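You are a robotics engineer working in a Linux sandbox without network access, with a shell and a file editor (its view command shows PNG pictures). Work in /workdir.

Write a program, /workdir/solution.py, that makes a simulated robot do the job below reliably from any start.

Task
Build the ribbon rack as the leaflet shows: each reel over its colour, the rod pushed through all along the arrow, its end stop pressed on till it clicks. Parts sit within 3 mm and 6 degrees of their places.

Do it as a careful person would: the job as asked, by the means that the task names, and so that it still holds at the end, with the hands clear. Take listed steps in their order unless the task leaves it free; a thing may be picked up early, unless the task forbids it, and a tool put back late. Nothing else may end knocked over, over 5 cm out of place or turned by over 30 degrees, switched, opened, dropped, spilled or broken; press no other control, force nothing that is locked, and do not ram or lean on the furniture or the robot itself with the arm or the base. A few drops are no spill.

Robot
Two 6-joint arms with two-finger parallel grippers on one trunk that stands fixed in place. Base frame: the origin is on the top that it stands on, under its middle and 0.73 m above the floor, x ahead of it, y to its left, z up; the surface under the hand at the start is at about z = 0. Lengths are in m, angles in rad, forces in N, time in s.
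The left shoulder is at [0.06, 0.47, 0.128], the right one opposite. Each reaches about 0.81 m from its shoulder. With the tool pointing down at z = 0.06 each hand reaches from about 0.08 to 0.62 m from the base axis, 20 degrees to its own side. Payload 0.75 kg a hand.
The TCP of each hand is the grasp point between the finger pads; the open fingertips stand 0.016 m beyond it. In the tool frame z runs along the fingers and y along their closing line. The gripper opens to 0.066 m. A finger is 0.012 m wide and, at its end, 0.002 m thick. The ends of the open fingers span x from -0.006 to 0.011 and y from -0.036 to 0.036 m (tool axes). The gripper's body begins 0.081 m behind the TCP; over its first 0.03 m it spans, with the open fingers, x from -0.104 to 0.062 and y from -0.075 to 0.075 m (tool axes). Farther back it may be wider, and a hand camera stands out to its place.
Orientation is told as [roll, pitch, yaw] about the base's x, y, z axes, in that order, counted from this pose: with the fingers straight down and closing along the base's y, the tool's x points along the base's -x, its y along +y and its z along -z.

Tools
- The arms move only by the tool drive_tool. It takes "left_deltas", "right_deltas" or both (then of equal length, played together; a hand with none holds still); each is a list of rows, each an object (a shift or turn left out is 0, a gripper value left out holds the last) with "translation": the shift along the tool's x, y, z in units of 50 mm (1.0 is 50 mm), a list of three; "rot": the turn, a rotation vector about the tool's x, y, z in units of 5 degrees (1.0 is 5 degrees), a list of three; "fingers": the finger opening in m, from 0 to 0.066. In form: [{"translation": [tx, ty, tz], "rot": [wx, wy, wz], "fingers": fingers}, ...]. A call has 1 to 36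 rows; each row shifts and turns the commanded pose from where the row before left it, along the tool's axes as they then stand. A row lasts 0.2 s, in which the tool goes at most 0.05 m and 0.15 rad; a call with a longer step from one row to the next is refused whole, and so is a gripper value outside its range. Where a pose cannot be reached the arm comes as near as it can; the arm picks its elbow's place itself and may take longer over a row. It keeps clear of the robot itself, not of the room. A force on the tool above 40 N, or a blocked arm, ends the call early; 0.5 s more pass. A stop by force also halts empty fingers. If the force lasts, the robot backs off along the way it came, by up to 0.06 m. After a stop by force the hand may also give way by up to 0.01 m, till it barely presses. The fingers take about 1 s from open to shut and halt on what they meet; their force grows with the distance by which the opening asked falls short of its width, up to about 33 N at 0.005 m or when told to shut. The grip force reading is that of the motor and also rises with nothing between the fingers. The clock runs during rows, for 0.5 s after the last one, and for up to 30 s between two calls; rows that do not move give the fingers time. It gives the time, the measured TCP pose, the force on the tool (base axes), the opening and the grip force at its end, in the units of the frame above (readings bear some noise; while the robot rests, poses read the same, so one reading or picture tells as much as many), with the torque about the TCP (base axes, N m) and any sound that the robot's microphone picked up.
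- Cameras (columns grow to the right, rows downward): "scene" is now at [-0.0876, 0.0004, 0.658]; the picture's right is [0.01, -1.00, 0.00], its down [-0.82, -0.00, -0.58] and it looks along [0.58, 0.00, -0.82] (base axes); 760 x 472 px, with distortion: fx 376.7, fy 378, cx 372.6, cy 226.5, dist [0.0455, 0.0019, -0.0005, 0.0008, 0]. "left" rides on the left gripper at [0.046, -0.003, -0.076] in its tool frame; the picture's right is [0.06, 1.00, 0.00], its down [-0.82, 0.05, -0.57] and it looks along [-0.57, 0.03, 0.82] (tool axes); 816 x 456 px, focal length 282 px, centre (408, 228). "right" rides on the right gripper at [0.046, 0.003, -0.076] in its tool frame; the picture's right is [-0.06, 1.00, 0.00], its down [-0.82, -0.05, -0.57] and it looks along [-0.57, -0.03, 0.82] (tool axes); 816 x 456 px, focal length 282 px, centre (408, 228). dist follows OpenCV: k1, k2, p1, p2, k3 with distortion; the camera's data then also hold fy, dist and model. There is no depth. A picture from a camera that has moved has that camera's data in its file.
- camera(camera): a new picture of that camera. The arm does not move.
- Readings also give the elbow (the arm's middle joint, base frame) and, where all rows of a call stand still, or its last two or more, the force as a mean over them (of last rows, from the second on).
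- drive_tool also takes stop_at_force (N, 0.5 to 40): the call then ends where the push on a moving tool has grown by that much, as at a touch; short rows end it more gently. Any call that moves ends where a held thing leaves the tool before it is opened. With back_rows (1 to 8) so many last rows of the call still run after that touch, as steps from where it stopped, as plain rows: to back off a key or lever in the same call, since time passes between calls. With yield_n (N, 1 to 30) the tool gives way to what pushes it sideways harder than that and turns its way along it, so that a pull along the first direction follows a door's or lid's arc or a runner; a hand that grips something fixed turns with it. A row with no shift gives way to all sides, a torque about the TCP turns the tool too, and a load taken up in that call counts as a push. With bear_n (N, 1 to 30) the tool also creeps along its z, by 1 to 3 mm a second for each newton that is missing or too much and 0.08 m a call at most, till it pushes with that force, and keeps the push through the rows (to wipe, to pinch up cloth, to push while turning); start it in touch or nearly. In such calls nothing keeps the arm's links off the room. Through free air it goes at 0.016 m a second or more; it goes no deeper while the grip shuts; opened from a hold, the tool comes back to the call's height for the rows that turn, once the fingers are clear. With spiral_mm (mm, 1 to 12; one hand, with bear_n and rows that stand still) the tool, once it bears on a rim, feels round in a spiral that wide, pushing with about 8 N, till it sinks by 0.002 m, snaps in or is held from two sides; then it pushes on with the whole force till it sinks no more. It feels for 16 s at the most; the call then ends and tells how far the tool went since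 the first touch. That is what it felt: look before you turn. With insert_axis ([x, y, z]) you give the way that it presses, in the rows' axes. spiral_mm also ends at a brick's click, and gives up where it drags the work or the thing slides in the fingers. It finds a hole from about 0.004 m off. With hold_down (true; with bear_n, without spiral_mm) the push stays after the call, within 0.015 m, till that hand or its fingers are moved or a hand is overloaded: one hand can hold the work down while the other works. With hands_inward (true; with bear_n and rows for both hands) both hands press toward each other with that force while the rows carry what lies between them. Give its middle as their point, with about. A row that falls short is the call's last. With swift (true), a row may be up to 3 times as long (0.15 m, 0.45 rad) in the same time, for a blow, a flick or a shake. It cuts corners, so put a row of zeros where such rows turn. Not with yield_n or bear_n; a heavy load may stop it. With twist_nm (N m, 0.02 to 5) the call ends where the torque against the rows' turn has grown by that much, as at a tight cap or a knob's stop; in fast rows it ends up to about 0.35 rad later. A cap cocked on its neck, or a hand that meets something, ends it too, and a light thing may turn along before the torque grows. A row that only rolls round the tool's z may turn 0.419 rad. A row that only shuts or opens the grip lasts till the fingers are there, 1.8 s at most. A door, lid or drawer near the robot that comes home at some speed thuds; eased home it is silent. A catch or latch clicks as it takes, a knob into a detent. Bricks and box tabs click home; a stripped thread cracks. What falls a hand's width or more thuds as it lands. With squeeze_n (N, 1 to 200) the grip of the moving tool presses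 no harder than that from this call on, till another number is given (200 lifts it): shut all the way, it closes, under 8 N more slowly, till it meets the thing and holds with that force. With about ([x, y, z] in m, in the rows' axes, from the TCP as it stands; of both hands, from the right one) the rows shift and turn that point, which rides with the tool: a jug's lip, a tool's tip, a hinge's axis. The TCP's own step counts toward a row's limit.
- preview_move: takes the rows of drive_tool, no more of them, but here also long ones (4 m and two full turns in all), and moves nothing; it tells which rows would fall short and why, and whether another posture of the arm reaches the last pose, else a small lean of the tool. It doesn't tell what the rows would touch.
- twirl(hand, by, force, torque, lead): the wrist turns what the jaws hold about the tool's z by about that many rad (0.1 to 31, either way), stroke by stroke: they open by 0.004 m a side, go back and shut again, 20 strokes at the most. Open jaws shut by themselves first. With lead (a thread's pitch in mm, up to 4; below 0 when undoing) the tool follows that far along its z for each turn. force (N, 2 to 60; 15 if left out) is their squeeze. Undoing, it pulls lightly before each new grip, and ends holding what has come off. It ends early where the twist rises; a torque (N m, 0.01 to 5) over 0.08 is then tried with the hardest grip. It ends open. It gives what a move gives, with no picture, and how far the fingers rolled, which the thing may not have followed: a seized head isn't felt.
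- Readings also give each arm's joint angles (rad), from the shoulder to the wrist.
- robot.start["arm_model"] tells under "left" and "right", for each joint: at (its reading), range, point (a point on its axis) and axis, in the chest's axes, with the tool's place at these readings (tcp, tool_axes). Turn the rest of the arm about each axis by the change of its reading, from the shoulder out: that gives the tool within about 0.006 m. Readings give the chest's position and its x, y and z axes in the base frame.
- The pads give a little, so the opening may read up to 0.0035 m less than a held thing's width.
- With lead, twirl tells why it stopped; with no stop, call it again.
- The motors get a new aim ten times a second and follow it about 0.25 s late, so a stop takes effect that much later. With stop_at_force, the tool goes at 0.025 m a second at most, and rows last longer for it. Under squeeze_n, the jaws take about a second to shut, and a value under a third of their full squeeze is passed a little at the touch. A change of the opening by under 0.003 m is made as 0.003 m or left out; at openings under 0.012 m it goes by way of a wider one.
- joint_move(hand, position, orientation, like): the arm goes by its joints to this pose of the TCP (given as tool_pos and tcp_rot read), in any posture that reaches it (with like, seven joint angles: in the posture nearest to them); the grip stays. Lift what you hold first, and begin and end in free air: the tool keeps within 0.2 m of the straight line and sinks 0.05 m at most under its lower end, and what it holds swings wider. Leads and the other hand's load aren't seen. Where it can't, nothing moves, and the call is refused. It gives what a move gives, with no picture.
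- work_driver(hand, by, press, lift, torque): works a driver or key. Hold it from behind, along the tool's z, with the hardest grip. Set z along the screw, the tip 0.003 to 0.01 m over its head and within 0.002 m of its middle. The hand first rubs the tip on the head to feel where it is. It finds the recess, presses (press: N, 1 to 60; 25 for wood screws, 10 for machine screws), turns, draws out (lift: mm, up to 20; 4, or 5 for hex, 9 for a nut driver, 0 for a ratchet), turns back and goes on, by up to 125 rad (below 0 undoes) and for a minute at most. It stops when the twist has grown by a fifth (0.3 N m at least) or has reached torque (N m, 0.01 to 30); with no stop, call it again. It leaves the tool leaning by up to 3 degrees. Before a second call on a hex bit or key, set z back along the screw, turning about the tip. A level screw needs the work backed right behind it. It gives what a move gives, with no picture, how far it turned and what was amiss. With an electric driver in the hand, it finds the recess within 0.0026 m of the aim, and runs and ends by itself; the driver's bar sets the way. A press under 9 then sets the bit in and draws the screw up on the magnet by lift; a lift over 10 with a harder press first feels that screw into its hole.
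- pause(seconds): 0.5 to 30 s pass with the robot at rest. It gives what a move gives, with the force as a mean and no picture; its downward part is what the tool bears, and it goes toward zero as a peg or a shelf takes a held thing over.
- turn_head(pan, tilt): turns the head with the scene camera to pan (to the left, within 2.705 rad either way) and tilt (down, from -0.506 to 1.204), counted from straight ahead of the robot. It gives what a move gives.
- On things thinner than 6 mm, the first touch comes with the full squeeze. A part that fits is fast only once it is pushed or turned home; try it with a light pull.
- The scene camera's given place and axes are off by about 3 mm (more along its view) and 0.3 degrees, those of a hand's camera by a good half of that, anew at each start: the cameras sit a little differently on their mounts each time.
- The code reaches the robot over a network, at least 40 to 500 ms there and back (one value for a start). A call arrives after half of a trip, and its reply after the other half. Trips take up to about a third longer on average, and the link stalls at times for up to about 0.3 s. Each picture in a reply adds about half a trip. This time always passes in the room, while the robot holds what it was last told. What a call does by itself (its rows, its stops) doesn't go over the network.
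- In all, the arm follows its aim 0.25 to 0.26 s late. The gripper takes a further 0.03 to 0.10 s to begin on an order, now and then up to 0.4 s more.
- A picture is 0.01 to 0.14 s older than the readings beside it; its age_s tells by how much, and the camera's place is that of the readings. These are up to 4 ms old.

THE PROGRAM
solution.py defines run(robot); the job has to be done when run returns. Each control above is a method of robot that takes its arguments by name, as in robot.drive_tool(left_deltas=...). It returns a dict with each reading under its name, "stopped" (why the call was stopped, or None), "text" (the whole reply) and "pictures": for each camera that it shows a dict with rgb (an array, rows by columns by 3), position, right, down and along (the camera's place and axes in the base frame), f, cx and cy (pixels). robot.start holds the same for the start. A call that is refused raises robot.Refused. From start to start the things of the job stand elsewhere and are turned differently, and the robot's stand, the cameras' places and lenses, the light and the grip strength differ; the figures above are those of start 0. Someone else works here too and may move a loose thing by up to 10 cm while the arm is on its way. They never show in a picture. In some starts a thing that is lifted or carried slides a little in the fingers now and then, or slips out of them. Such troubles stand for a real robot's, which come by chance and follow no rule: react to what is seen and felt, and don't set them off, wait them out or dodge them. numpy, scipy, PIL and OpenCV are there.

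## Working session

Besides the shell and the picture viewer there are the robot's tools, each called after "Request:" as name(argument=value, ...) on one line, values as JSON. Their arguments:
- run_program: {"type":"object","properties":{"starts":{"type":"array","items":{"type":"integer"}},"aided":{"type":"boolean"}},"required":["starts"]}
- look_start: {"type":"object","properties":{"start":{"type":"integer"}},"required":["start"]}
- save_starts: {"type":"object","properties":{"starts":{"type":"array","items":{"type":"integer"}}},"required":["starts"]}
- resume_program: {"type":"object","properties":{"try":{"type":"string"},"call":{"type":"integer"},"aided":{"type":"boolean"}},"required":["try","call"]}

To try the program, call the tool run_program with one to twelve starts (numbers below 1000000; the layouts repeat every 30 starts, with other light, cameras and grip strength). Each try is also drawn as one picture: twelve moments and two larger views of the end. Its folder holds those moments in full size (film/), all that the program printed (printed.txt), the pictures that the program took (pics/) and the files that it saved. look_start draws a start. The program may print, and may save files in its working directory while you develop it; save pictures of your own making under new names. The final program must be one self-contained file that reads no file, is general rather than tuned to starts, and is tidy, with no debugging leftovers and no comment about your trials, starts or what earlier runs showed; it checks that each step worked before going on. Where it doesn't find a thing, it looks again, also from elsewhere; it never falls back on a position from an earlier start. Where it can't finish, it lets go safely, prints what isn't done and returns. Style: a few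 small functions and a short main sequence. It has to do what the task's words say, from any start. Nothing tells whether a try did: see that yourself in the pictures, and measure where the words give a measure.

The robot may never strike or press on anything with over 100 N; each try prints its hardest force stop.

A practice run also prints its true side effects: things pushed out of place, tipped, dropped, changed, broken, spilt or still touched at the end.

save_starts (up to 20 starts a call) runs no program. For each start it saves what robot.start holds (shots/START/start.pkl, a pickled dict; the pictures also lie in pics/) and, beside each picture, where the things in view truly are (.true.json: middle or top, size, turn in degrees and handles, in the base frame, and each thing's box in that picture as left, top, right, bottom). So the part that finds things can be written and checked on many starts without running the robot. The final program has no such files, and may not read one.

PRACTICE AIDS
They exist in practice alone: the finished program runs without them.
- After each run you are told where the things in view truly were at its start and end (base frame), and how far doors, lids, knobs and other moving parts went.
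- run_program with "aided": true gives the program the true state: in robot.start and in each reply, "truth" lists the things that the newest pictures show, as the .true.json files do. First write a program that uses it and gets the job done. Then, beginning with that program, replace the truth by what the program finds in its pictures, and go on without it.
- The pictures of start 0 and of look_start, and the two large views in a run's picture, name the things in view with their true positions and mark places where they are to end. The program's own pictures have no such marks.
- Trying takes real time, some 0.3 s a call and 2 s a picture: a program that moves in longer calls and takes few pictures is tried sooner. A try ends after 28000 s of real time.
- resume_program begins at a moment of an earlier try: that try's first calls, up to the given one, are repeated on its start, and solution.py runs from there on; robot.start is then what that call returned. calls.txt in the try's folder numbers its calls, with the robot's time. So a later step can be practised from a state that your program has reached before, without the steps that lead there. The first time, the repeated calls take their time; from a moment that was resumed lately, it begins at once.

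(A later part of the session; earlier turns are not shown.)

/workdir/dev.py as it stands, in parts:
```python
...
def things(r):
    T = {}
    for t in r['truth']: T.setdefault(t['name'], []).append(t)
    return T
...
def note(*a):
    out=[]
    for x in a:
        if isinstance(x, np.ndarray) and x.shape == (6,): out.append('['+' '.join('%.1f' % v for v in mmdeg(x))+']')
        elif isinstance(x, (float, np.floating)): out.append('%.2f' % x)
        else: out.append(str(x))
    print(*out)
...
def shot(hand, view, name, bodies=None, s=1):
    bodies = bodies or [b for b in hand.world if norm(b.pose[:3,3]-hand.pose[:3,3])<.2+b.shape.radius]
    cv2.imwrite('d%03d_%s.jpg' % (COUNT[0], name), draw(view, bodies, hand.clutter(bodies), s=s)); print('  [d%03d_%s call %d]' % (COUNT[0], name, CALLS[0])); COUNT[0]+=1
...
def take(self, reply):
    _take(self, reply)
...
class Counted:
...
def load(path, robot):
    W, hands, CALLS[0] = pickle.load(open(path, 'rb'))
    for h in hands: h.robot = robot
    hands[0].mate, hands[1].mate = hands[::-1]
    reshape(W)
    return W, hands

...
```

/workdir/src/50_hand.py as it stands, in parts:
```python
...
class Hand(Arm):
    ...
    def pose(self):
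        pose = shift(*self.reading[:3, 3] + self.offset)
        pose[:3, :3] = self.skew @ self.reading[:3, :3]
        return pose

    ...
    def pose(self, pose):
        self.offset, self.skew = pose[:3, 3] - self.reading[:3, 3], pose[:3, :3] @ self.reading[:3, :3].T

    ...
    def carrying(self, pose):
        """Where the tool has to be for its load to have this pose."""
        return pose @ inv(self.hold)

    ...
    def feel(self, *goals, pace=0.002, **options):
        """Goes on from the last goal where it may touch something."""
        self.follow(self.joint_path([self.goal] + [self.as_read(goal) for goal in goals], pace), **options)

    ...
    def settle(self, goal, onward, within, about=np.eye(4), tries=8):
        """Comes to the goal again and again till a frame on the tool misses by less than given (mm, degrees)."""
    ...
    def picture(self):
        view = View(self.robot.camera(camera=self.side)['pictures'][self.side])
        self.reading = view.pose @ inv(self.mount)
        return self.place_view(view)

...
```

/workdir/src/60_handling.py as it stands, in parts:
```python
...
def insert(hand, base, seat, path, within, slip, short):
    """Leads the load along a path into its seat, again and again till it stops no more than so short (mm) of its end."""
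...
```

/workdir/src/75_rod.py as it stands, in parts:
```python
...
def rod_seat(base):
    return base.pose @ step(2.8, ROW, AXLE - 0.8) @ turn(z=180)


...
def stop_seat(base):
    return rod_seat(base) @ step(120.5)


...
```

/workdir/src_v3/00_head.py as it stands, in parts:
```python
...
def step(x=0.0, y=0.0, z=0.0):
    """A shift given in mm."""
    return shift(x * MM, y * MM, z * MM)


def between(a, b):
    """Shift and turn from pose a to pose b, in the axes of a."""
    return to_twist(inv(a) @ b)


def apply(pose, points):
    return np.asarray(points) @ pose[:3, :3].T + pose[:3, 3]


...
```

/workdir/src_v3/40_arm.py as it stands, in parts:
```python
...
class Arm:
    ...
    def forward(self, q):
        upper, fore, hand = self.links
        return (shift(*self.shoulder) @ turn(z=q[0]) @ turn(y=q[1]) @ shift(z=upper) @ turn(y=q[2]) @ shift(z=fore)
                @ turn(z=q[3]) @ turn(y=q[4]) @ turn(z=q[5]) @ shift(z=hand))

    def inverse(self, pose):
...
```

Request:
resume_program(try="033_start19", call=530, aided=true)

```text
start 19: the program ran to its end; ended at 955 s after 61 calls; force stops 0; side effects: rr rod is still touched; rr stop is still touched; picture: runs/034_start19/film.png
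truly, at the start (base frame, m): rack base middle [0.394, -0.017, 0.021], turned -97.0 degrees; divider middle [0.131, 0.359, 0.037], turned -63.0 degrees; divider middle [0.151, 0.32, 0.037], turned -63.0 degrees; divider middle [0.171, 0.281, 0.037], turned -63.0 degrees; divider middle [0.191, 0.242, 0.037], turned -63.0 degrees; divider middle [0.211, 0.203, 0.037], turned -63.0 degrees; divider middle [0.232, 0.164, 0.037], turned -63.0 degrees; red ribbon reel middle [0.382, 0.307, 0.034], turned -9.0 degrees; yellow ribbon reel middle [0.409, 0.47, 0.034], turned -9.0 degrees; green ribbon reel middle [0.373, 0.253, 0.034], turned -9.0 degrees; blue ribbon reel middle [0.391, 0.361, 0.034], turned -9.0 degrees; purple ribbon reel middle [0.4, 0.416, 0.034], turned -9.0 degrees; reel rod middle [0.177, -0.313, 0.025], turned 16.0 degrees; guide bar middle [0.38, -0.305, 0.005], turned -62.0 degrees; brass inch scale middle [0.247, -0.038, 0.019], turned -69.0 degrees; black end stop middle [0.225, -0.298, 0.016], turned -164.0 degrees
truly, at the end (base frame, m): rack base middle [0.396, -0.014, 0.021], turned -97.0 degrees; divider middle [0.426, 0.083, 0.041], turned 83.0 degrees; divider middle [0.421, 0.044, 0.041], turned 83.0 degrees; divider middle [0.416, 0.004, 0.041], turned -97.0 degrees; divider middle [0.412, -0.036, 0.041], turned -97.0 degrees; divider middle [0.407, -0.075, 0.04], turned -97.0 degrees; divider middle [0.402, -0.115, 0.04], turned -97.0 degrees; red ribbon reel middle [0.424, 0.062, 0.053], turned 173.0 degrees; yellow ribbon reel middle [0.418, 0.023, 0.053], turned 173.0 degrees; green ribbon reel middle [0.413, -0.016, 0.053], turned 173.0 degrees; blue ribbon reel middle [0.408, -0.056, 0.053], turned 173.0 degrees; purple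 ribbon reel middle [0.404, -0.094, 0.053], turned 173.0 degrees; reel rod middle [0.414, -0.018, 0.056], turned 173.0 degrees; guide bar middle [0.38, -0.305, 0.005], turned -62.0 degrees; brass inch scale middle [0.247, -0.038, 0.019], turned -69.0 degrees; black end stop middle [0.433, 0.134, 0.066], turned 171.0 degrees
 WAY right 16.00 0.00 0.00 21.60 [38.0, 2.0, 133.0, 14.0, 43.0, -78.0] [56.0, 48.0, 60.0, 5.0, 63.0, -29.0]
  sight right rod tray 0.75 266 [1.9 1.4 -0.6 -2.8 2.9 0.1]
  sight right rod tray 0.75 289 [-0.1 -0.2 -0.0 -0.2 0.0 0.2]
  measure right stop 0.76 97 [0.0 -0.1 -0.0 0.0 -0.4 -0.2]
  [d000_pick call 538]
   settle 0 [0.8 1.4 2.6 0.1 -0.2 0.1]
  at part [-0.2 -0.6 -0.2 0.2 0.0 0.0]
  hold 20.90 [0.3 0.0 1.1 0.0 -0.1 0.0]
  sight right base 0.62 942 [4.5 -2.7 -1.0 -0.1 0.4 -0.4]
  measure right stop 0.82 77 [0.1 -0.1 -0.4 -0.0 -0.7 0.1]
  sight right base 0.64 779 [-0.2 0.0 -0.7 -0.3 0.2 0.2]
  measure right stop 0.79 78 [0.1 -0.0 -0.1 -0.0 -0.1 0.0]
  [d001_above call 548]
   settle 0 [-2.4 0.8 -2.3 -0.1 0.0 -0.2]
  sight right base 0.60 741 [0.0 0.1 -0.1 0.1 0.1 0.0]
  measure right stop 0.61 76 [-0.1 -0.0 0.1 0.0 0.1 -0.0]
  [d002_in call 551]
 INSERT stop 0 [-2.6 -0.5 -0.3 0.2 0.3 -0.2] [2.7 4.5 8.6]
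([2.5, -48.6, 33.0], 173.0, 90, [0.02, 0.045], [0.396, -0.014, 0.021])
SAVED groove after call 556 time 898.7
 WAY left 16.00 0.00 0.90 21.60 [-52.0, 44.0, 72.0, -30.0, 46.0, 63.0] [-35.0, 39.0, 76.0, -33.0, 54.0, 78.0]
  sight left base 0.65 797 [7.5 7.0 3.4 -0.4 2.4 -2.2]
  sight left base 0.68 818 [0.3 -0.8 -0.0 -0.5 -0.1 0.4]
  measure left stop 0.53 75 [-2.6 0.5 0.0 -0.0 -0.0 -0.0]
  [d003_pick call 564]
   settle 0 [4.1 -2.8 1.7 0.2 0.1 0.3]
   settle 1 [2.5 -1.4 2.4 0.2 0.4 0.2]
   settle 2 [2.4 -1.4 1.4 0.1 0.3 -0.0]
  at part [0.3 1.2 -1.3 0.2 -0.3 -0.1]
  hold 20.50 [0.8 -0.0 1.3 -0.0 -0.1 0.0]
 WAY right 16.00 0.00 0.00 21.60 [35.0, 29.0, 93.0, 34.0, 42.0, -71.0] [35.0, 29.0, 93.0, 34.0, 42.0, -71.0]
  sight right base 0.74 855 [-2.9 -0.7 1.1 0.3 -0.8 -0.3]
  sight right base 0.68 861 [0.7 -0.2 -0.3 0.2 -0.2 0.1]
  measure right rod 0.60 62 [1.6 -0.1 0.0 -0.0 0.0 0.0]
  [d004_pick call 581]
   settle 0 [3.6 0.5 1.6 0.1 -0.1 -0.2]
   settle 1 [3.2 1.1 1.5 -0.1 0.2 -0.2]
   settle 2 [1.0 0.6 0.1 -0.2 0.2 -0.2]
  at part [-1.1 0.3 -0.7 0.1 0.2 -0.1]
  hold 20.50 [0.6 0.0 1.0 0.0 -0.1 0.0]
  sight left base 0.72 402 [4.4 1.4 -0.9 0.2 1.3 -0.1]
  measure left stop 0.86 44 [-0.7 -0.1 0.2 -0.0 -0.1 -0.0]
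  sight left base 0.70 328 [-0.1 -0.6 -0.1 -0.2 -0.2 0.1]
  measure left stop 0.88 44 [0.4 -0.0 0.2 -0.0 0.1 -0.0]
  [d005_before call 591]
SAVED before after call 591 time 954.5
95.57553219795227
```

```bash
cd /workdir/runs/034_start19; python ../../mont.py d002_in.jpg d003_pick.jpg d004_pick.jpg d005_before.jpg -c 2 -s 0.9 -o ../../v/a.png
```

```text
(no output)
```

View /workdir/v/a.png

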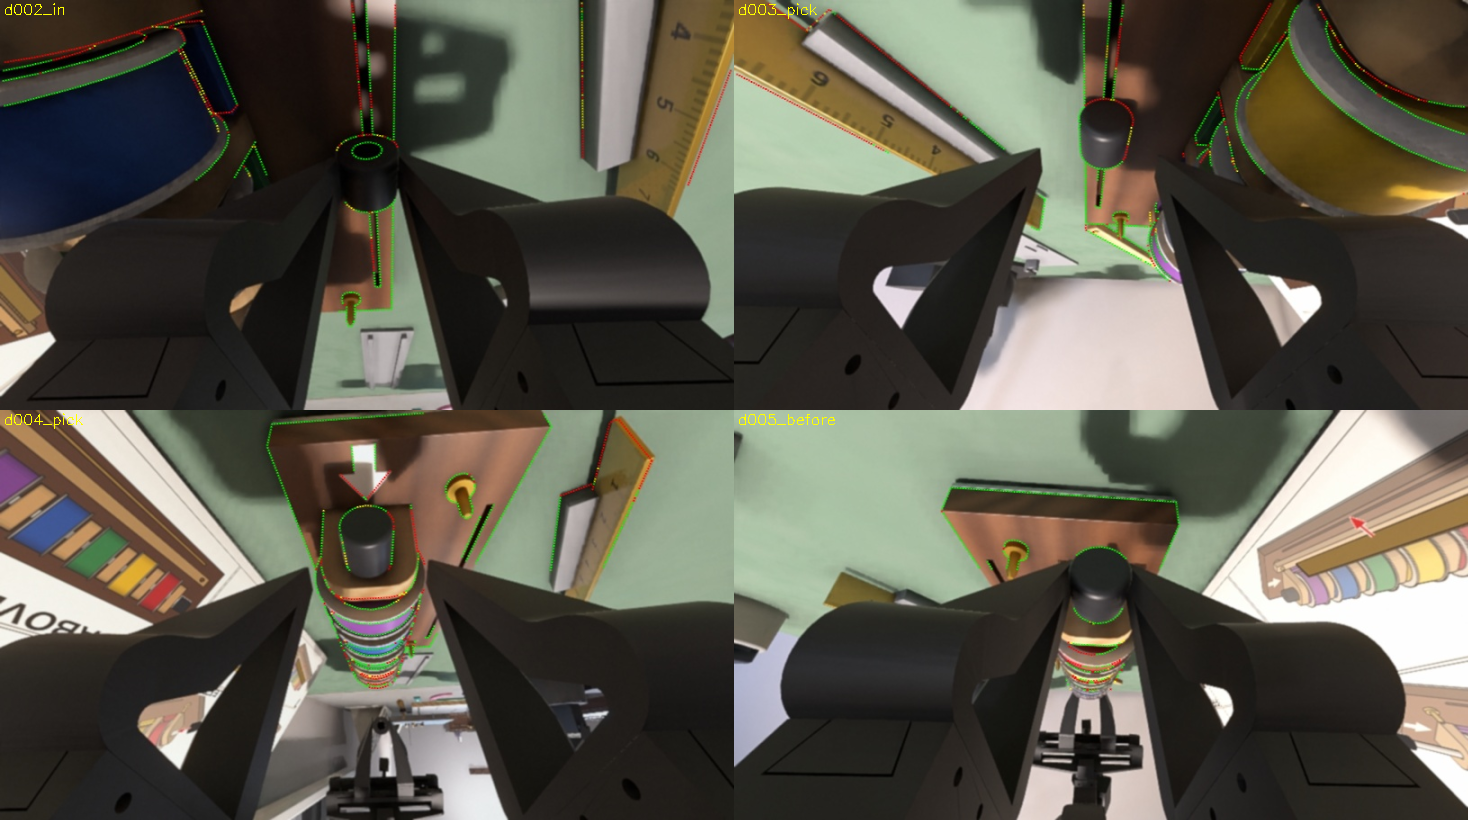

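```bash
cd /workdir; cat > solution.py <<'E'
import sys; sys.path.insert(0,'/workdir')
from dev import *
def run(robot):
    robot = Counted(robot); t0 = time.time()
    W, hands = load('/workdir/runs/034_start19/before.state', robot); base = W['base']; L, R = hands; rod = W['rod']; stop = W['stop']
    seat = stop_seat(base)
    def tell(n):
        T = things(robot.camera(camera='scene')); 
        note(n, between(seat, stop.pose), between(rod_seat(base), R.pose @ R.hold), L.force, R.force, L.opening, R.opening)
        for k in ('black end stop', 'reel rod', 'rack base'):
            if k in T: print('     ', k, (apply(inv(base.pose), T[k][0]['centre'])*1000).round(1), T[k][0]['yaw'], T[k][0].get('tilt'))
    L.settle(L.carrying(seat @ step(22)), L.carrying(seat), (3, 1, 1, 9, 1.5, 1.5), L.hold); R.take(L.reply); tell('settled')
    L.feel(L.carrying(seat @ step(8))); R.take(L.reply); tell('on')
    print(L.reply.keys())
    for force in (10, 20, 30):
        r = robot.drive_tool(left_deltas=[{}]*15, right_deltas=[{}]*15, hands_inward=True, bear_n=force)
        L.take(r); R.take(r); print({k: v for k, v in r.items() if k not in L.robot.start}); print(r['text'][:400] if force == 10 else [l for l in r['text'].split('\n') if not l.startswith(('left', 'right', 'chest', 'head'))]); tell(force)
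    r = robot.drive_tool(left_deltas=[{'fingers': .034}]*5, right_deltas=[{'fingers': .034}]*5); L.take(r); R.take(r); tell('open')
    for h in hands: shot(h, h.picture(), 'after')
E
```

```text
(no output)
```

Request:
resume_program(try="034_start19", call=591, aided=true)

```text
start 19: the program ran to its end; ended at 972 s after 14 calls; force stops 2, the hardest at 40 N; side effects: rr divider5 is still touched; picture: runs/035_start19/film.png
truly, at the start (base frame, m): rack base middle [0.394, -0.017, 0.021], turned -97.0 degrees; divider middle [0.131, 0.359, 0.037], turned -63.0 degrees; divider middle [0.151, 0.32, 0.037], turned -63.0 degrees; divider middle [0.171, 0.281, 0.037], turned -63.0 degrees; divider middle [0.191, 0.242, 0.037], turned -63.0 degrees; divider middle [0.211, 0.203, 0.037], turned -63.0 degrees; divider middle [0.232, 0.164, 0.037], turned -63.0 degrees; red ribbon reel middle [0.382, 0.307, 0.034], turned -9.0 degrees; yellow ribbon reel middle [0.409, 0.47, 0.034], turned -9.0 degrees; green ribbon reel middle [0.373, 0.253, 0.034], turned -9.0 degrees; blue ribbon reel middle [0.391, 0.361, 0.034], turned -9.0 degrees; purple ribbon reel middle [0.4, 0.416, 0.034], turned -9.0 degrees; reel rod middle [0.177, -0.313, 0.025], turned 16.0 degrees; guide bar middle [0.38, -0.305, 0.005], turned -62.0 degrees; brass inch scale middle [0.247, -0.038, 0.019], turned -69.0 degrees; black end stop middle [0.225, -0.298, 0.016], turned -164.0 degrees
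truly, at the end (base frame, m): rack base middle [0.427, -0.007, 0.021], turned -99.0 degrees; divider middle [0.462, 0.089, 0.042], turned 81.0 degrees; divider middle [0.456, 0.05, 0.042], turned 81.0 degrees; divider middle [0.45, 0.01, 0.042], turned -99.0 degrees; divider middle [0.443, -0.029, 0.042], turned -99.0 degrees; divider middle [0.437, -0.068, 0.042], turned -99.0 degrees; divider middle [0.43, -0.107, 0.042], turned -99.0 degrees; red ribbon reel middle [0.461, 0.069, 0.054], turned 171.0 degrees; yellow ribbon reel middle [0.455, 0.03, 0.054], turned 171.0 degrees; green ribbon reel middle [0.447, -0.009, 0.054], turned 171.0 degrees; blue ribbon reel middle [0.441, -0.049, 0.054], turned 171.0 degrees; purple ribbon reel middle [0.435, -0.087, 0.054], turned 171.0 degrees; reel rod middle [0.448, -0.011, 0.057], turned 171.0 degrees; guide bar middle [0.38, -0.305, 0.005], turned -62.0 degrees; brass inch scale middle [0.247, -0.038, 0.019], turned -69.0 degrees; black end stop middle [0.468, 0.109, 0.057], turned 171.0 degrees
es: [0.63, 0.475, 0.0, 1.543, 0.522, 0.894, -1.333]
left_elbow: [0.2141, 0.3581, 0.3679]
right_tool_pos: [0.4041, -0.136, 0.0661]
righ
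10 [2.9 -4.3 1.5 -0.2 -0.4 -0.0] [3.4 -2.5 -0.7 0.5 0.5 -0.7] [-8.7 11.3  7.6] [-14.2 -16.    9.4] 0.02 0.02
      black end stop [-123.4   22.5   57. ] 173.0 90
      reel rod [-0.4 20.5 57. ] 174.0 90
      rack base [-1.1  0.3 21. ] -97.0 0
{'left_mean force': [-16.05, 21.32, 9.38], 'right_mean force': [-20.85, -25.18, 13.45], "left joints allow a turn about the tool's z of": [1.745, -4.363], "right joints allow a turn about the tool's z of": [4.189, -1.745], 'stops so far': '1, the hardest at 40 N', 'stopped in row 13 (right hand)': 'the force on the tool passed its limit at 40 N (the readings are from after the stop); the commanded pose is now the measured one'}
['time: 966.5', 'stops so far: 1, the hardest at 40 N', 'stopped in row 13 (right hand): the force on the tool passed its limit at 40 N (the readings are from after the stop); the commanded pose is now the measured one']
20 [4.1 -11.2 1.9 -0.2 -1.0 0.6] [9.4 -5.9 -4.1 1.1 1.1 -1.1] [-2.   2.3  2.7] [-1.1 -0.6  4.9] 0.02 0.02
      black end stop [-124.2   29.5   57. ] 169.0 91
      reel rod [-2.  25.3 58. ] 172.0 90
      rack base [-2.4  3.1 21. ] -98.0 0
{'left_mean force': [-10.99, 18.19, 4.55], 'right_mean force': [-14.63, -20.14, 7.54], "left joints allow a turn about the tool's z of": [1.745, -4.189], "right joints allow a turn about the tool's z of": [4.014, -1.92], 'heard': 'snap', 'stops so far': '2, the hardest at 40 N', 'stopped in row 10 (right hand)': 'the force on the tool passed its limit at 40 N (the readings are from after the stop); the commanded pose is now the measured one'}
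['time: 969.0', 'heard: snap', 'stops so far: 2, the hardest at 40 N', 'stopped in row 10 (right hand): the force on the tool passed its limit at 40 N (the readings are from after the stop); the commanded pose is now the measured one']
30 [10.7 -39.7 3.1 -1.4 -2.9 3.3] [18.1 -35.4 -6.8 0.8 2.3 -3.2] [ 2.5 -0.9  0.8] [4.9 3.5 4.3] 0.02 0.02
      black end stop [-131.5   57.8   58. ] 174.0 90
      reel rod [-10.1  52.6  58. ] 171.0 90
      rack base [-11.6  30.3  21. ] -99.0 0
open [10.3 -39.0 2.3 -1.2 -2.9 3.5] [16.9 -35.7 -6.4 0.6 2.2 -3.0] [ 5.  -2.6  1.3] [1.4 0.5 1.7] 0.03 0.03
      black end stop [-131.5   57.8   57. ] 171.0 90
      reel rod [-10.   51.6  58. ] 171.0 90
      rack base [-11.6  30.3  21. ] -99.0 0
  [d000_after call 604]
  [d001_after call 605]
```

```bash
cd /workdir; cat > t24.py <<'E'
from dev import *
import glob as G
W,hands,_=pickle.load(open('runs/033_start19/rod.state','rb')); H={h.side:h for h in hands}
for run in ('026_start19','033_start19','025_start10','025_start29'):
  log=pickle.load(open(f'runs/{run}/log.pkl','rb'))
  for side in H:
    h=H[side]; T=[];D=[];R=[]
    for e in log:
        if e['side']!=side: continue
        q=e['q']; P0=h.forward(q); J=[]
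        for i in range(6):
            P1=h.forward(q+np.eye(6)[i]*.01); J.append(np.r_[P1[:3,3]-P0[:3,3], Rotation.from_matrix(P1[:3,:3]@P0[:3,:3].T).as_rotvec()]/np.radians(.01))
        T.append(-np.array(J)@np.r_[e['f'],e['m']]); D.append(e['aim']-q); R.append(norm(P0[:2,3]-h.shoulder[:2]))
    if len(T)<20: continue
    T,D,R=map(np.array,(T,D,R)); out=[]
    for i in range(6):
        A=np.c_[D[:,i],np.ones(len(D)),R]; c=np.linalg.lstsq(A,T[:,i],rcond=None)[0]; out.append('%.2f(%.2f,%.2f|%.2f/%.2f)'%(*c,np.std(A@c-T[:,i]),np.std(T[:,i])))
    print(run,side,len(T),*out)
E
python t24.py
```

```text
026_start19 left 178 0.32(-0.05,-0.02|0.72/0.72) 1.76(-0.09,2.07|1.07/1.70) 1.39(1.09,0.82|1.32/1.53) -0.30(0.02,-0.04|0.24/0.25) -0.03(0.35,-0.76|1.03/1.04) -0.01(0.01,0.00|0.04/0.04)
026_start19 right 62 0.73(0.46,-0.70|0.49/0.51) 1.84(-0.24,2.85|0.93/1.79) 1.25(2.09,-1.80|1.33/1.52) -0.35(0.12,-0.40|0.21/0.23) 0.06(2.00,-3.77|0.91/0.95) -0.03(-0.03,0.02|0.03/0.03)
033_start19 right 75 0.48(-0.53,1.08|0.36/0.41) 3.26(-0.88,5.36|1.74/3.01) 3.82(0.58,7.79|1.38/2.50) 0.20(0.23,-0.34|0.31/0.32) 1.02(-1.44,1.35|0.98/1.04) 0.01(-0.05,0.18|0.05/0.05)Traceback (most recent call last):
  File "/workdir/t24.py", line 5, in <module>
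    log=pickle.load(open(f'runs/{run}/log.pkl','rb'))
                    ~~~~^^^^^^^^^^^^^^^^^^^^^^^^^^^^
FileNotFoundError: [Errno 2] No such file or directory: 'runs/025_start10/log.pkl'
```

```bash
cd /workdir; cat > solution.py <<'E'
import sys; sys.path.insert(0,'/workdir')
from dev import *
K = np.array([.75, 4.6, 4, .18, .65, .18])
def jac(h, q):
    P0 = h.forward(q); J = []
    for i in range(6):
        P1 = h.forward(q+np.eye(6)[i]*.01); J.append(np.r_[P1[:3,3]-P0[:3,3], Rotation.from_matrix(P1[:3,:3]@P0[:3,:3].T).as_rotvec()]/np.radians(.01))
    return np.array(J)
def run(robot):
    robot = Counted(robot); t0 = time.time()
    W, hands = load('/workdir/runs/034_start19/before.state', robot); base = W['base']; L, R = hands; rod = W['rod']; stop = W['stop']
    seat = stop_seat(base)
    def tell(n):
        note(n, between(seat, stop.pose), between(rod_seat(base), R.pose @ R.hold), L.force @ base.pose[:3,:3], R.force @ base.pose[:3,:3], L.reply.get('heard'))
        for h in hands:
            w = np.r_[h.reply.get(h.side+'_mean force', h.force), h.reply[h.side+'_torque']]
            print('       ', h.side, 'dq', (h.inverse(h.aim)-h.joints).round(2), 'tau', -(jac(h, h.joints) @ w).round(2))
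    L.settle(L.carrying(seat @ step(22)), L.carrying(seat), (3, 1, 1, 9, 1.5, 1.5), L.hold); R.take(L.reply); tell('settled')
    L.feel(L.carrying(seat @ step(6))); R.take(L.reply); tell('on')
    q0 = {h: h.joints for h in hands}
    for F in (4, 8, 12, 16, 20, 24, 28, 32, 0):
        rows = {}
        for h, s in ((L, 1), (R, -1)):
            qa = q0[h] + jac(h, q0[h])[:, :3] @ (s * F * base.pose[:3, 0]) / K
            aims = [h.forward(q) for q in np.linspace(h.inverse(h.aim), qa, 5 if F else 12)[1:]]
            rows[h.side + '_deltas'] = h.rows(aims) + [{}] * 3; h.aim = aims[-1]
        r = robot.drive_tool(**rows); L.take(r); R.take(r); tell(F)
        if r['stopped']: print(r['stopped']); break
        if abs(between(seat, stop.pose)[1:3]).max() > .012: break
    T = things(robot.camera(camera='scene'))
    for k in ('black end stop', 'reel rod', 'rack base'):
        if k in T: print('     ', k, (apply(inv(base.pose), T[k][0]['centre'])*1000).round(1), T[k][0]['yaw'], T[k][0].get('tilt'))
E
```

```text
(no output)
```

Request:
resume_program(try="034_start19", call=591, aided=true)

```text
start 19: the program ran to its end; ended at 967 s after 7 calls; force stops 0; side effects: rr divider5 is still touched; rr rod is still touched; rr stop is still touched; picture: runs/036_start19/film.png
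truly, at the start (base frame, m): rack base middle [0.394, -0.017, 0.021], turned -97.0 degrees; divider middle [0.131, 0.359, 0.037], turned -63.0 degrees; divider middle [0.151, 0.32, 0.037], turned -63.0 degrees; divider middle [0.171, 0.281, 0.037], turned -63.0 degrees; divider middle [0.191, 0.242, 0.037], turned -63.0 degrees; divider middle [0.211, 0.203, 0.037], turned -63.0 degrees; divider middle [0.232, 0.164, 0.037], turned -63.0 degrees; red ribbon reel middle [0.382, 0.307, 0.034], turned -9.0 degrees; yellow ribbon reel middle [0.409, 0.47, 0.034], turned -9.0 degrees; green ribbon reel middle [0.373, 0.253, 0.034], turned -9.0 degrees; blue ribbon reel middle [0.391, 0.361, 0.034], turned -9.0 degrees; purple ribbon reel middle [0.4, 0.416, 0.034], turned -9.0 degrees; reel rod middle [0.177, -0.313, 0.025], turned 16.0 degrees; guide bar middle [0.38, -0.305, 0.005], turned -62.0 degrees; brass inch scale middle [0.247, -0.038, 0.019], turned -69.0 degrees; black end stop middle [0.225, -0.298, 0.016], turned -164.0 degrees
truly, at the end (base frame, m): rack base middle [0.396, -0.014, 0.021], turned -97.0 degrees; divider middle [0.425, 0.082, 0.041], turned 83.0 degrees; divider middle [0.42, 0.042, 0.041], turned 83.0 degrees; divider middle [0.415, 0.003, 0.041], turned -97.0 degrees; divider middle [0.41, -0.037, 0.041], turned -97.0 degrees; divider middle [0.406, -0.076, 0.041], turned -97.0 degrees; divider middle [0.401, -0.114, 0.041], turned -97.0 degrees; red ribbon reel middle [0.421, 0.06, 0.055], turned -164.0 degrees; yellow ribbon reel middle [0.416, 0.02, 0.055], turned -172.0 degrees; green ribbon reel middle [0.411, -0.02, 0.055], turned -167.0 degrees; blue ribbon reel middle [0.407, -0.058, 0.054], turned 174.0 degrees; purple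 ribbon reel middle [0.402, -0.094, 0.054], turned 174.0 degrees; reel rod middle [0.411, -0.022, 0.057], turned 175.0 degrees; guide bar middle [0.38, -0.305, 0.005], turned -62.0 degrees; brass inch scale middle [0.247, -0.038, 0.019], turned -69.0 degrees; black end stop middle [0.425, 0.099, 0.057], turned 165.0 degrees
   settle 0 [-0.8 -0.6 -0.7 0.1 -0.1 -0.1]
settled [21.2 -0.6 -0.7 0.1 -0.1 -0.1] [2.0 0.8 0.2 0.0 -0.1 -0.2] [-3.029 -6.083  1.699] [ 0.629 -0.23   4.2  ] None
        left dq [-0.08 -0.39 -0.93  0.12 -0.14 -0.28] tau [ 0.75  0.12 -1.85 -0.12 -1.54  0.01]
        right dq [ 0.3   0.11 -1.18 -0.5   0.75  0.67] tau [ 0.01  1.92  1.13 -0.14 -0.02  0.09]
on [7.6 -2.1 -0.1 -0.2 -0.1 -0.1] [2.0 0.6 0.2 0.1 -0.1 -0.2] [ -7.443 -10.614   1.398] [ 1.236 -0.261  4.7  ] None
        left dq [-0.35 -0.44 -0.82  0.03 -0.18 -0.66] tau [ 0.22  0.1  -3.28 -0.45 -2.02  0.01]
        right dq [ 0.32  0.06 -1.14 -0.53  0.69  0.62] tau [ 0.33  2.26  1.29 -0.23  0.12  0.  ]
4 [2.8 0.2 -0.7 0.6 1.4 0.6] [3.0 -0.1 2.3 0.4 -1.1 -0.6] [-6.153  0.102  4.998] [7.1   3.026 8.302] None
        left dq [-2.11 -0.17 -0.6  -0.71  0.28 -0.55] tau [-2.9   3.17  1.86 -0.5   0.62 -0.08]
        right dq [ 1.84 -0.01 -0.6   0.86  0.05  1.09] tau [ 2.58  3.31  1.44  0.58 -0.05  0.25]
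8 [2.2 -0.1 -0.7 1.5 2.4 1.5] [3.4 -2.9 4.4 1.3 -2.0 -1.7] [-15.097  -0.014   3.896] [18.063 -3.068  6.805] None
        left dq [-4.65 -0.33 -0.93 -2.11  0.08 -0.79] tau [-5.8   1.46 -1.13 -2.08 -0.35 -0.24]
        right dq [ 3.79 -0.09 -1.14  1.61 -0.08  1.31] tau [ 4.54  2.91 -1.62  1.73 -0.85  0.32]
12 [-2.7 0.9 0.3 2.4 4.2 2.2] [5.3 -4.4 6.3 2.4 -2.9 -3.0] [-19.173   3.948   3.195] [24.076 -1.073  5.906] snap
        left dq [-6.9  -0.6  -1.14 -2.6  -0.07 -1.5 ] tau [-8.9   1.04 -1.24 -2.98 -0.   -0.3 ]
        right dq [ 5.45 -0.18 -1.67  2.4  -0.11  1.16] tau [ 6.51  0.63 -4.17  2.57 -1.39  0.26]
16 [-3.2 1.9 0.9 2.6 4.7 2.4] [7.2 -5.1 7.8 2.6 -3.5 -3.2] [-2.421 -2.592 -1.101] [-0.4   0.86 -0.9 ] None
        left dq [-9.15 -0.46 -1.67 -4.75 -0.16 -1.89] tau [-0.03 -1.   -1.61 -0.38 -0.8   0.02]
        right dq [ 7.07 -0.4  -1.78  4.   -0.32  1.57] tau [ 0.14 -0.27  0.11 -0.03  0.16  0.05]
stopped in row 4 (left hand): the arm was blocked; the commanded pose is now the measured one
      black end stop [-116.7   16.3   57. ] 165.0 92
      reel rod [ 5.1 16.1 57. ] 175.0 90
      rack base [-1.1  0.3 21. ] -97.0 0
```

```bash
cd /workdir; cat $(ls -d runs/* | tail -1)/printed.txt | cut -c1-200 | head -14
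```

```text
   settle 0 [-0.8 -0.6 -0.7 0.1 -0.1 -0.1]
settled [21.2 -0.6 -0.7 0.1 -0.1 -0.1] [2.0 0.8 0.2 0.0 -0.1 -0.2] [-3.029 -6.083  1.699] [ 0.629 -0.23   4.2  ] None
        left dq [-0.08 -0.39 -0.93  0.12 -0.14 -0.28] tau [ 0.75  0.12 -1.85 -0.12 -1.54  0.01]
        right dq [ 0.3   0.11 -1.18 -0.5   0.75  0.67] tau [ 0.01  1.92  1.13 -0.14 -0.02  0.09]
on [7.6 -2.1 -0.1 -0.2 -0.1 -0.1] [2.0 0.6 0.2 0.1 -0.1 -0.2] [ -7.443 -10.614   1.398] [ 1.236 -0.261  4.7  ] None
        left dq [-0.35 -0.44 -0.82  0.03 -0.18 -0.66] tau [ 0.22  0.1  -3.28 -0.45 -2.02  0.01]
        right dq [ 0.32  0.06 -1.14 -0.53  0.69  0.62] tau [ 0.33  2.26  1.29 -0.23  0.12  0.  ]
4 [2.8 0.2 -0.7 0.6 1.4 0.6] [3.0 -0.1 2.3 0.4 -1.1 -0.6] [-6.153  0.102  4.998] [7.1   3.026 8.302] None
        left dq [-2.11 -0.17 -0.6  -0.71  0.28 -0.55] tau [-2.9   3.17  1.86 -0.5   0.62 -0.08]
        right dq [ 1.84 -0.01 -0.6   0.86  0.05  1.09] tau [ 2.58  3.31  1.44  0.58 -0.05  0.25]
8 [2.2 -0.1 -0.7 1.5 2.4 1.5] [3.4 -2.9 4.4 1.3 -2.0 -1.7] [-15.097  -0.014   3.896] [18.063 -3.068  6.805] None
        left dq [-4.65 -0.33 -0.93 -2.11  0.08 -0.79] tau [-5.8   1.46 -1.13 -2.08 -0.35 -0.24]
        right dq [ 3.79 -0.09 -1.14  1.61 -0.08  1.31] tau [ 4.54  2.91 -1.62  1.73 -0.85  0.32]
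12 [-2.7 0.9 0.3 2.4 4.2 2.2] [5.3 -4.4 6.3 2.4 -2.9 -3.0] [-19.173   3.948   3.195] [24.076 -1.073  5.906] snap
```

```bash
cd /workdir; python - <<'E'
s=open('solution.py').read()
s=s.replace("K = np.array([.75, 4.6, 4, .18, .65, .18])","K = np.array([1.25, 5, 5.2, 1.05, 1.4, .5])")
a=s.index("    q0 = {h"); b=s.index("    T = things")
s=s[:a]+'''    for levels, n in (((6, 12, 18, 22, 26, 30, 34), 4), ((30,), 3), ((38,), 3)):
      q0 = {h: h.inverse(h.aim) for h in hands}
      for F in levels:
        rows = {}
        for h, s in ((L, 1), (R, -1)):
            qa = q0[h] + jac(h, h.joints)[:, :3] @ (s * F * base.pose[:3, 0]) / K
            aims = [h.forward(q) for q in np.linspace(h.inverse(h.aim), qa, n + 1)[1:]]
            rows[h.side + '_deltas'] = h.rows(aims) + [{}] * 2; h.aim = aims[-1]
            print('   offset', h.side, (norm(h.aim[:3,3]-h.reading[:3,3])*1000).round())
        r = robot.drive_tool(**rows); L.take(r); R.take(r); tell(F)
        if r['stopped']:
            print(r['stopped']); L.aim = L.reading; R.aim = R.reading; break
      else: break
'''+s[b:]
open('solution.py','w').write(s)
E
```

```text
(no output)
```

Request:
resume_program(try="034_start19", call=591, aided=true)

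```text
start 19: the program ran to its end; ended at 974 s after 11 calls; force stops 0; side effects: rr divider5 is still touched; rr rod is still touched; rr stop is still touched; picture: runs/037_start19/film.png
truly, at the start (base frame, m): rack base middle [0.394, -0.017, 0.021], turned -97.0 degrees; divider middle [0.131, 0.359, 0.037], turned -63.0 degrees; divider middle [0.151, 0.32, 0.037], turned -63.0 degrees; divider middle [0.171, 0.281, 0.037], turned -63.0 degrees; divider middle [0.191, 0.242, 0.037], turned -63.0 degrees; divider middle [0.211, 0.203, 0.037], turned -63.0 degrees; divider middle [0.232, 0.164, 0.037], turned -63.0 degrees; red ribbon reel middle [0.382, 0.307, 0.034], turned -9.0 degrees; yellow ribbon reel middle [0.409, 0.47, 0.034], turned -9.0 degrees; green ribbon reel middle [0.373, 0.253, 0.034], turned -9.0 degrees; blue ribbon reel middle [0.391, 0.361, 0.034], turned -9.0 degrees; purple ribbon reel middle [0.4, 0.416, 0.034], turned -9.0 degrees; reel rod middle [0.177, -0.313, 0.025], turned 16.0 degrees; guide bar middle [0.38, -0.305, 0.005], turned -62.0 degrees; brass inch scale middle [0.247, -0.038, 0.019], turned -69.0 degrees; black end stop middle [0.225, -0.298, 0.016], turned -164.0 degrees
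truly, at the end (base frame, m): rack base middle [0.396, -0.013, 0.021], turned -97.0 degrees; divider middle [0.425, 0.082, 0.041], turned 83.0 degrees; divider middle [0.42, 0.044, 0.041], turned 83.0 degrees; divider middle [0.416, 0.004, 0.041], turned -97.0 degrees; divider middle [0.411, -0.036, 0.041], turned -97.0 degrees; divider middle [0.407, -0.075, 0.041], turned -97.0 degrees; divider middle [0.402, -0.113, 0.041], turned -97.0 degrees; red ribbon reel middle [0.422, 0.061, 0.054], turned -172.0 degrees; yellow ribbon reel middle [0.417, 0.022, 0.054], turned -178.0 degrees; green ribbon reel middle [0.412, -0.018, 0.054], turned -177.0 degrees; blue ribbon reel middle [0.407, -0.057, 0.054], turned 174.0 degrees; purple ribbon reel middle [0.403, -0.093, 0.054], turned 174.0 degrees; reel rod middle [0.412, -0.023, 0.057], turned 174.0 degrees; guide bar middle [0.38, -0.305, 0.005], turned -62.0 degrees; brass inch scale middle [0.247, -0.038, 0.019], turned -69.0 degrees; black end stop middle [0.426, 0.098, 0.057], turned 173.0 degrees
set left 38.0
   offset right 30.0
12 [1.5 0.2 0.1 -0.6 0.3 -0.2] [2.3 1.5 0.3 -0.1 -0.1 0.1] [-13.234  -2.217   1.496] [16.948 -2.995  4.704] None
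        left dq [-3.59 -0.62 -1.3  -0.98  0.29 -0.85] tau [-4.19  0.21 -1.87 -1.55 -0.77 -0.04]
        right dq [ 3.16 -0.01 -1.62  0.81  0.26  0.94] tau [ 3.53  1.23 -2.71  1.25 -1.23 -0.05]
   offset left 57.0
   offset right 43.0
18 [1.2 0.6 -0.1 -0.3 0.2 0.1] [2.3 0.6 0.5 0.1 -0.1 -0.3] [-15.199   4.403   1.596] [22.212 -5.01   2.306] None
        left dq [-5.44 -0.69 -1.43 -1.92  0.11 -0.29] tau [-7.09  0.17 -1.17 -2.03 -0.09  0.03]
        right dq [ 4.6  -0.03 -1.9   1.44  0.1   0.41] tau [ 5.03  0.04 -5.05  2.05 -1.78 -0.03]
   offset left 69.0
   offset right 52.0
22 [0.6 0.7 0.5 -0.2 0.3 -0.1] [3.1 1.1 0.9 0.3 -0.1 -0.2] [-24.534  -8.139  -1.507] [26.845 -6.795  1.607] snap
        left dq [-6.74 -0.76 -1.39 -2.27 -0.25 -0.45] tau [-7.79 -1.14 -5.35 -3.09 -1.83  0.01]
        right dq [ 5.56 -0.2  -1.76  1.83 -0.45  0.35] tau [ 5.84 -0.8  -7.09  2.67 -2.5  -0.07]
   offset left 81.0
   offset right 60.0
26 [1.1 1.2 0.8 -0.6 0.3 -0.1] [5.5 1.3 1.2 0.0 -0.4 -0.1] [-0.164 -0.321 -0.7  ] [-0.519  0.142 -0.   ] None
        left dq [-7.98 -0.53 -1.87 -2.88  0.   -0.53] tau [ 0.14 -0.69 -0.64 -0.2  -0.37  0.  ]
        right dq [ 6.27 -0.34 -1.9   2.   -0.08  0.63] tau [-0.06  0.13  0.25 -0.21  0.1  -0.05]
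stopped in row 5 (left hand): the arm was blocked; the commanded pose is now the measured one
   offset left 96.0
   offset right 66.0
30 [-2.0 1.3 1.1 -0.8 0.5 -0.2] [8.2 1.6 2.7 -0.3 -0.8 -0.1] [-2.58  -4.724 -0.501] [-1.428  1.045 -1.3  ] None
        left dq [-9.4  -0.3  -0.75 -3.56 -0.43 -0.03] tau [-9.99  0.2  -3.21 -3.07 -0.84  0.06]
        right dq [ 6.96 -0.27 -1.23  2.8  -0.56  0.25] tau [ 8.33  0.   -4.48  2.59 -0.95 -0.04]
stopped in row 5 (left hand): the arm was blocked; the commanded pose is now the measured one
   offset left 121.0
   offset right 84.0
38 [-3.9 0.7 1.7 -1.0 1.1 0.1] [8.9 0.5 3.2 -0.5 -0.9 -0.4] [-4.321 -6.231  0.599] [ 0.017 -1.91  -1.5  ] None
        left dq [-12.23  -0.24  -1.26  -4.01  -0.45  -0.31] tau [-12.73  -0.17  -1.07  -3.34   1.12   0.06]
        right dq [ 9.06 -0.27 -1.62  3.95 -0.99 -0.27] tau [10.13 -1.23 -6.78  3.43 -1.25 -0.07]
stopped in row 5 (left hand): the arm was blocked; the commanded pose is now the measured one
      black end stop [-115.8   17.4   57. ] 173.0 90
      reel rod [ 6.  17.2 57. ] 174.0 90
      rack base [-2.1  0.2 21. ] -97.0 0
```

```bash
cd /workdir; cat $(ls -d runs/* | tail -1)/printed.txt | cut -c1-150 | sed -n 5,30p
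```

```text
        right dq [ 0.3   0.11 -1.18 -0.5   0.75  0.67] tau [ 0.11  1.62  0.75 -0.04 -0.13  0.08]
on [7.6 -1.0 0.2 -0.1 -0.1 0.0] [2.0 0.9 0.2 0.0 -0.1 -0.1] [-5.221 -8.045  1.699] [0.328 0.642 4.4  ] None
        left dq [-0.34 -0.38 -1.    0.05 -0.16 -0.64] tau [ 0.47  0.08 -2.56 -0.2  -1.87  0.06]
        right dq [ 0.31  0.09 -1.16 -0.5   0.71  0.73] tau [ 0.26  1.97  1.38 -0.15  0.11  0.04]
   offset left 25.0
   offset right 18.0
6 [1.8 0.3 0.2 -0.5 0.3 -0.0] [2.3 1.5 0.2 -0.1 -0.1 0.1] [-4.099  0.639  0.399] [ 9.108 -3.086  5.202] None
        left dq [-1.65 -0.54 -1.15 -0.34  0.41 -0.59] tau [-1.89  0.19 -0.34 -0.45 -0.01  0.06]
        right dq [ 1.71  0.03 -1.38  0.16  0.49  0.95] tau [ 1.47  1.74 -1.16  0.7  -0.94  0.07]
   offset left 38.0
   offset right 30.0
12 [1.5 0.2 0.1 -0.6 0.3 -0.2] [2.3 1.5 0.3 -0.1 -0.1 0.1] [-13.234  -2.217   1.496] [16.948 -2.995  4.704] None
        left dq [-3.59 -0.62 -1.3  -0.98  0.29 -0.85] tau [-4.19  0.21 -1.87 -1.55 -0.77 -0.04]
        right dq [ 3.16 -0.01 -1.62  0.81  0.26  0.94] tau [ 3.53  1.23 -2.71  1.25 -1.23 -0.05]
   offset left 57.0
   offset right 43.0
18 [1.2 0.6 -0.1 -0.3 0.2 0.1] [2.3 0.6 0.5 0.1 -0.1 -0.3] [-15.199   4.403   1.596] [22.212 -5.01   2.306] None
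        left dq [-5.44 -0.69 -1.43 -1.92  0.11 -0.29] tau [-7.09  0.17 -1.17 -2.03 -0.09  0.03]
        right dq [ 4.6  -0.03 -1.9   1.44  0.1   0.41] tau [ 5.03  0.04 -5.05  2.05 -1.78 -0.03]
   offset left 69.0
   offset right 52.0
22 [0.6 0.7 0.5 -0.2 0.3 -0.1] [3.1 1.1 0.9 0.3 -0.1 -0.2] [-24.534  -8.139  -1.507] [26.845 -6.795  1.607] snap
        left dq [-6.74 -0.76 -1.39 -2.27 -0.25 -0.45] tau [-7.79 -1.14 -5.35 -3.09 -1.83  0.01]
        right dq [ 5.56 -0.2  -1.76  1.83 -0.45  0.35] tau [ 5.84 -0.8  -7.09  2.67 -2.5  -0.07]
   offset left 81.0
   offset right 60.0
```

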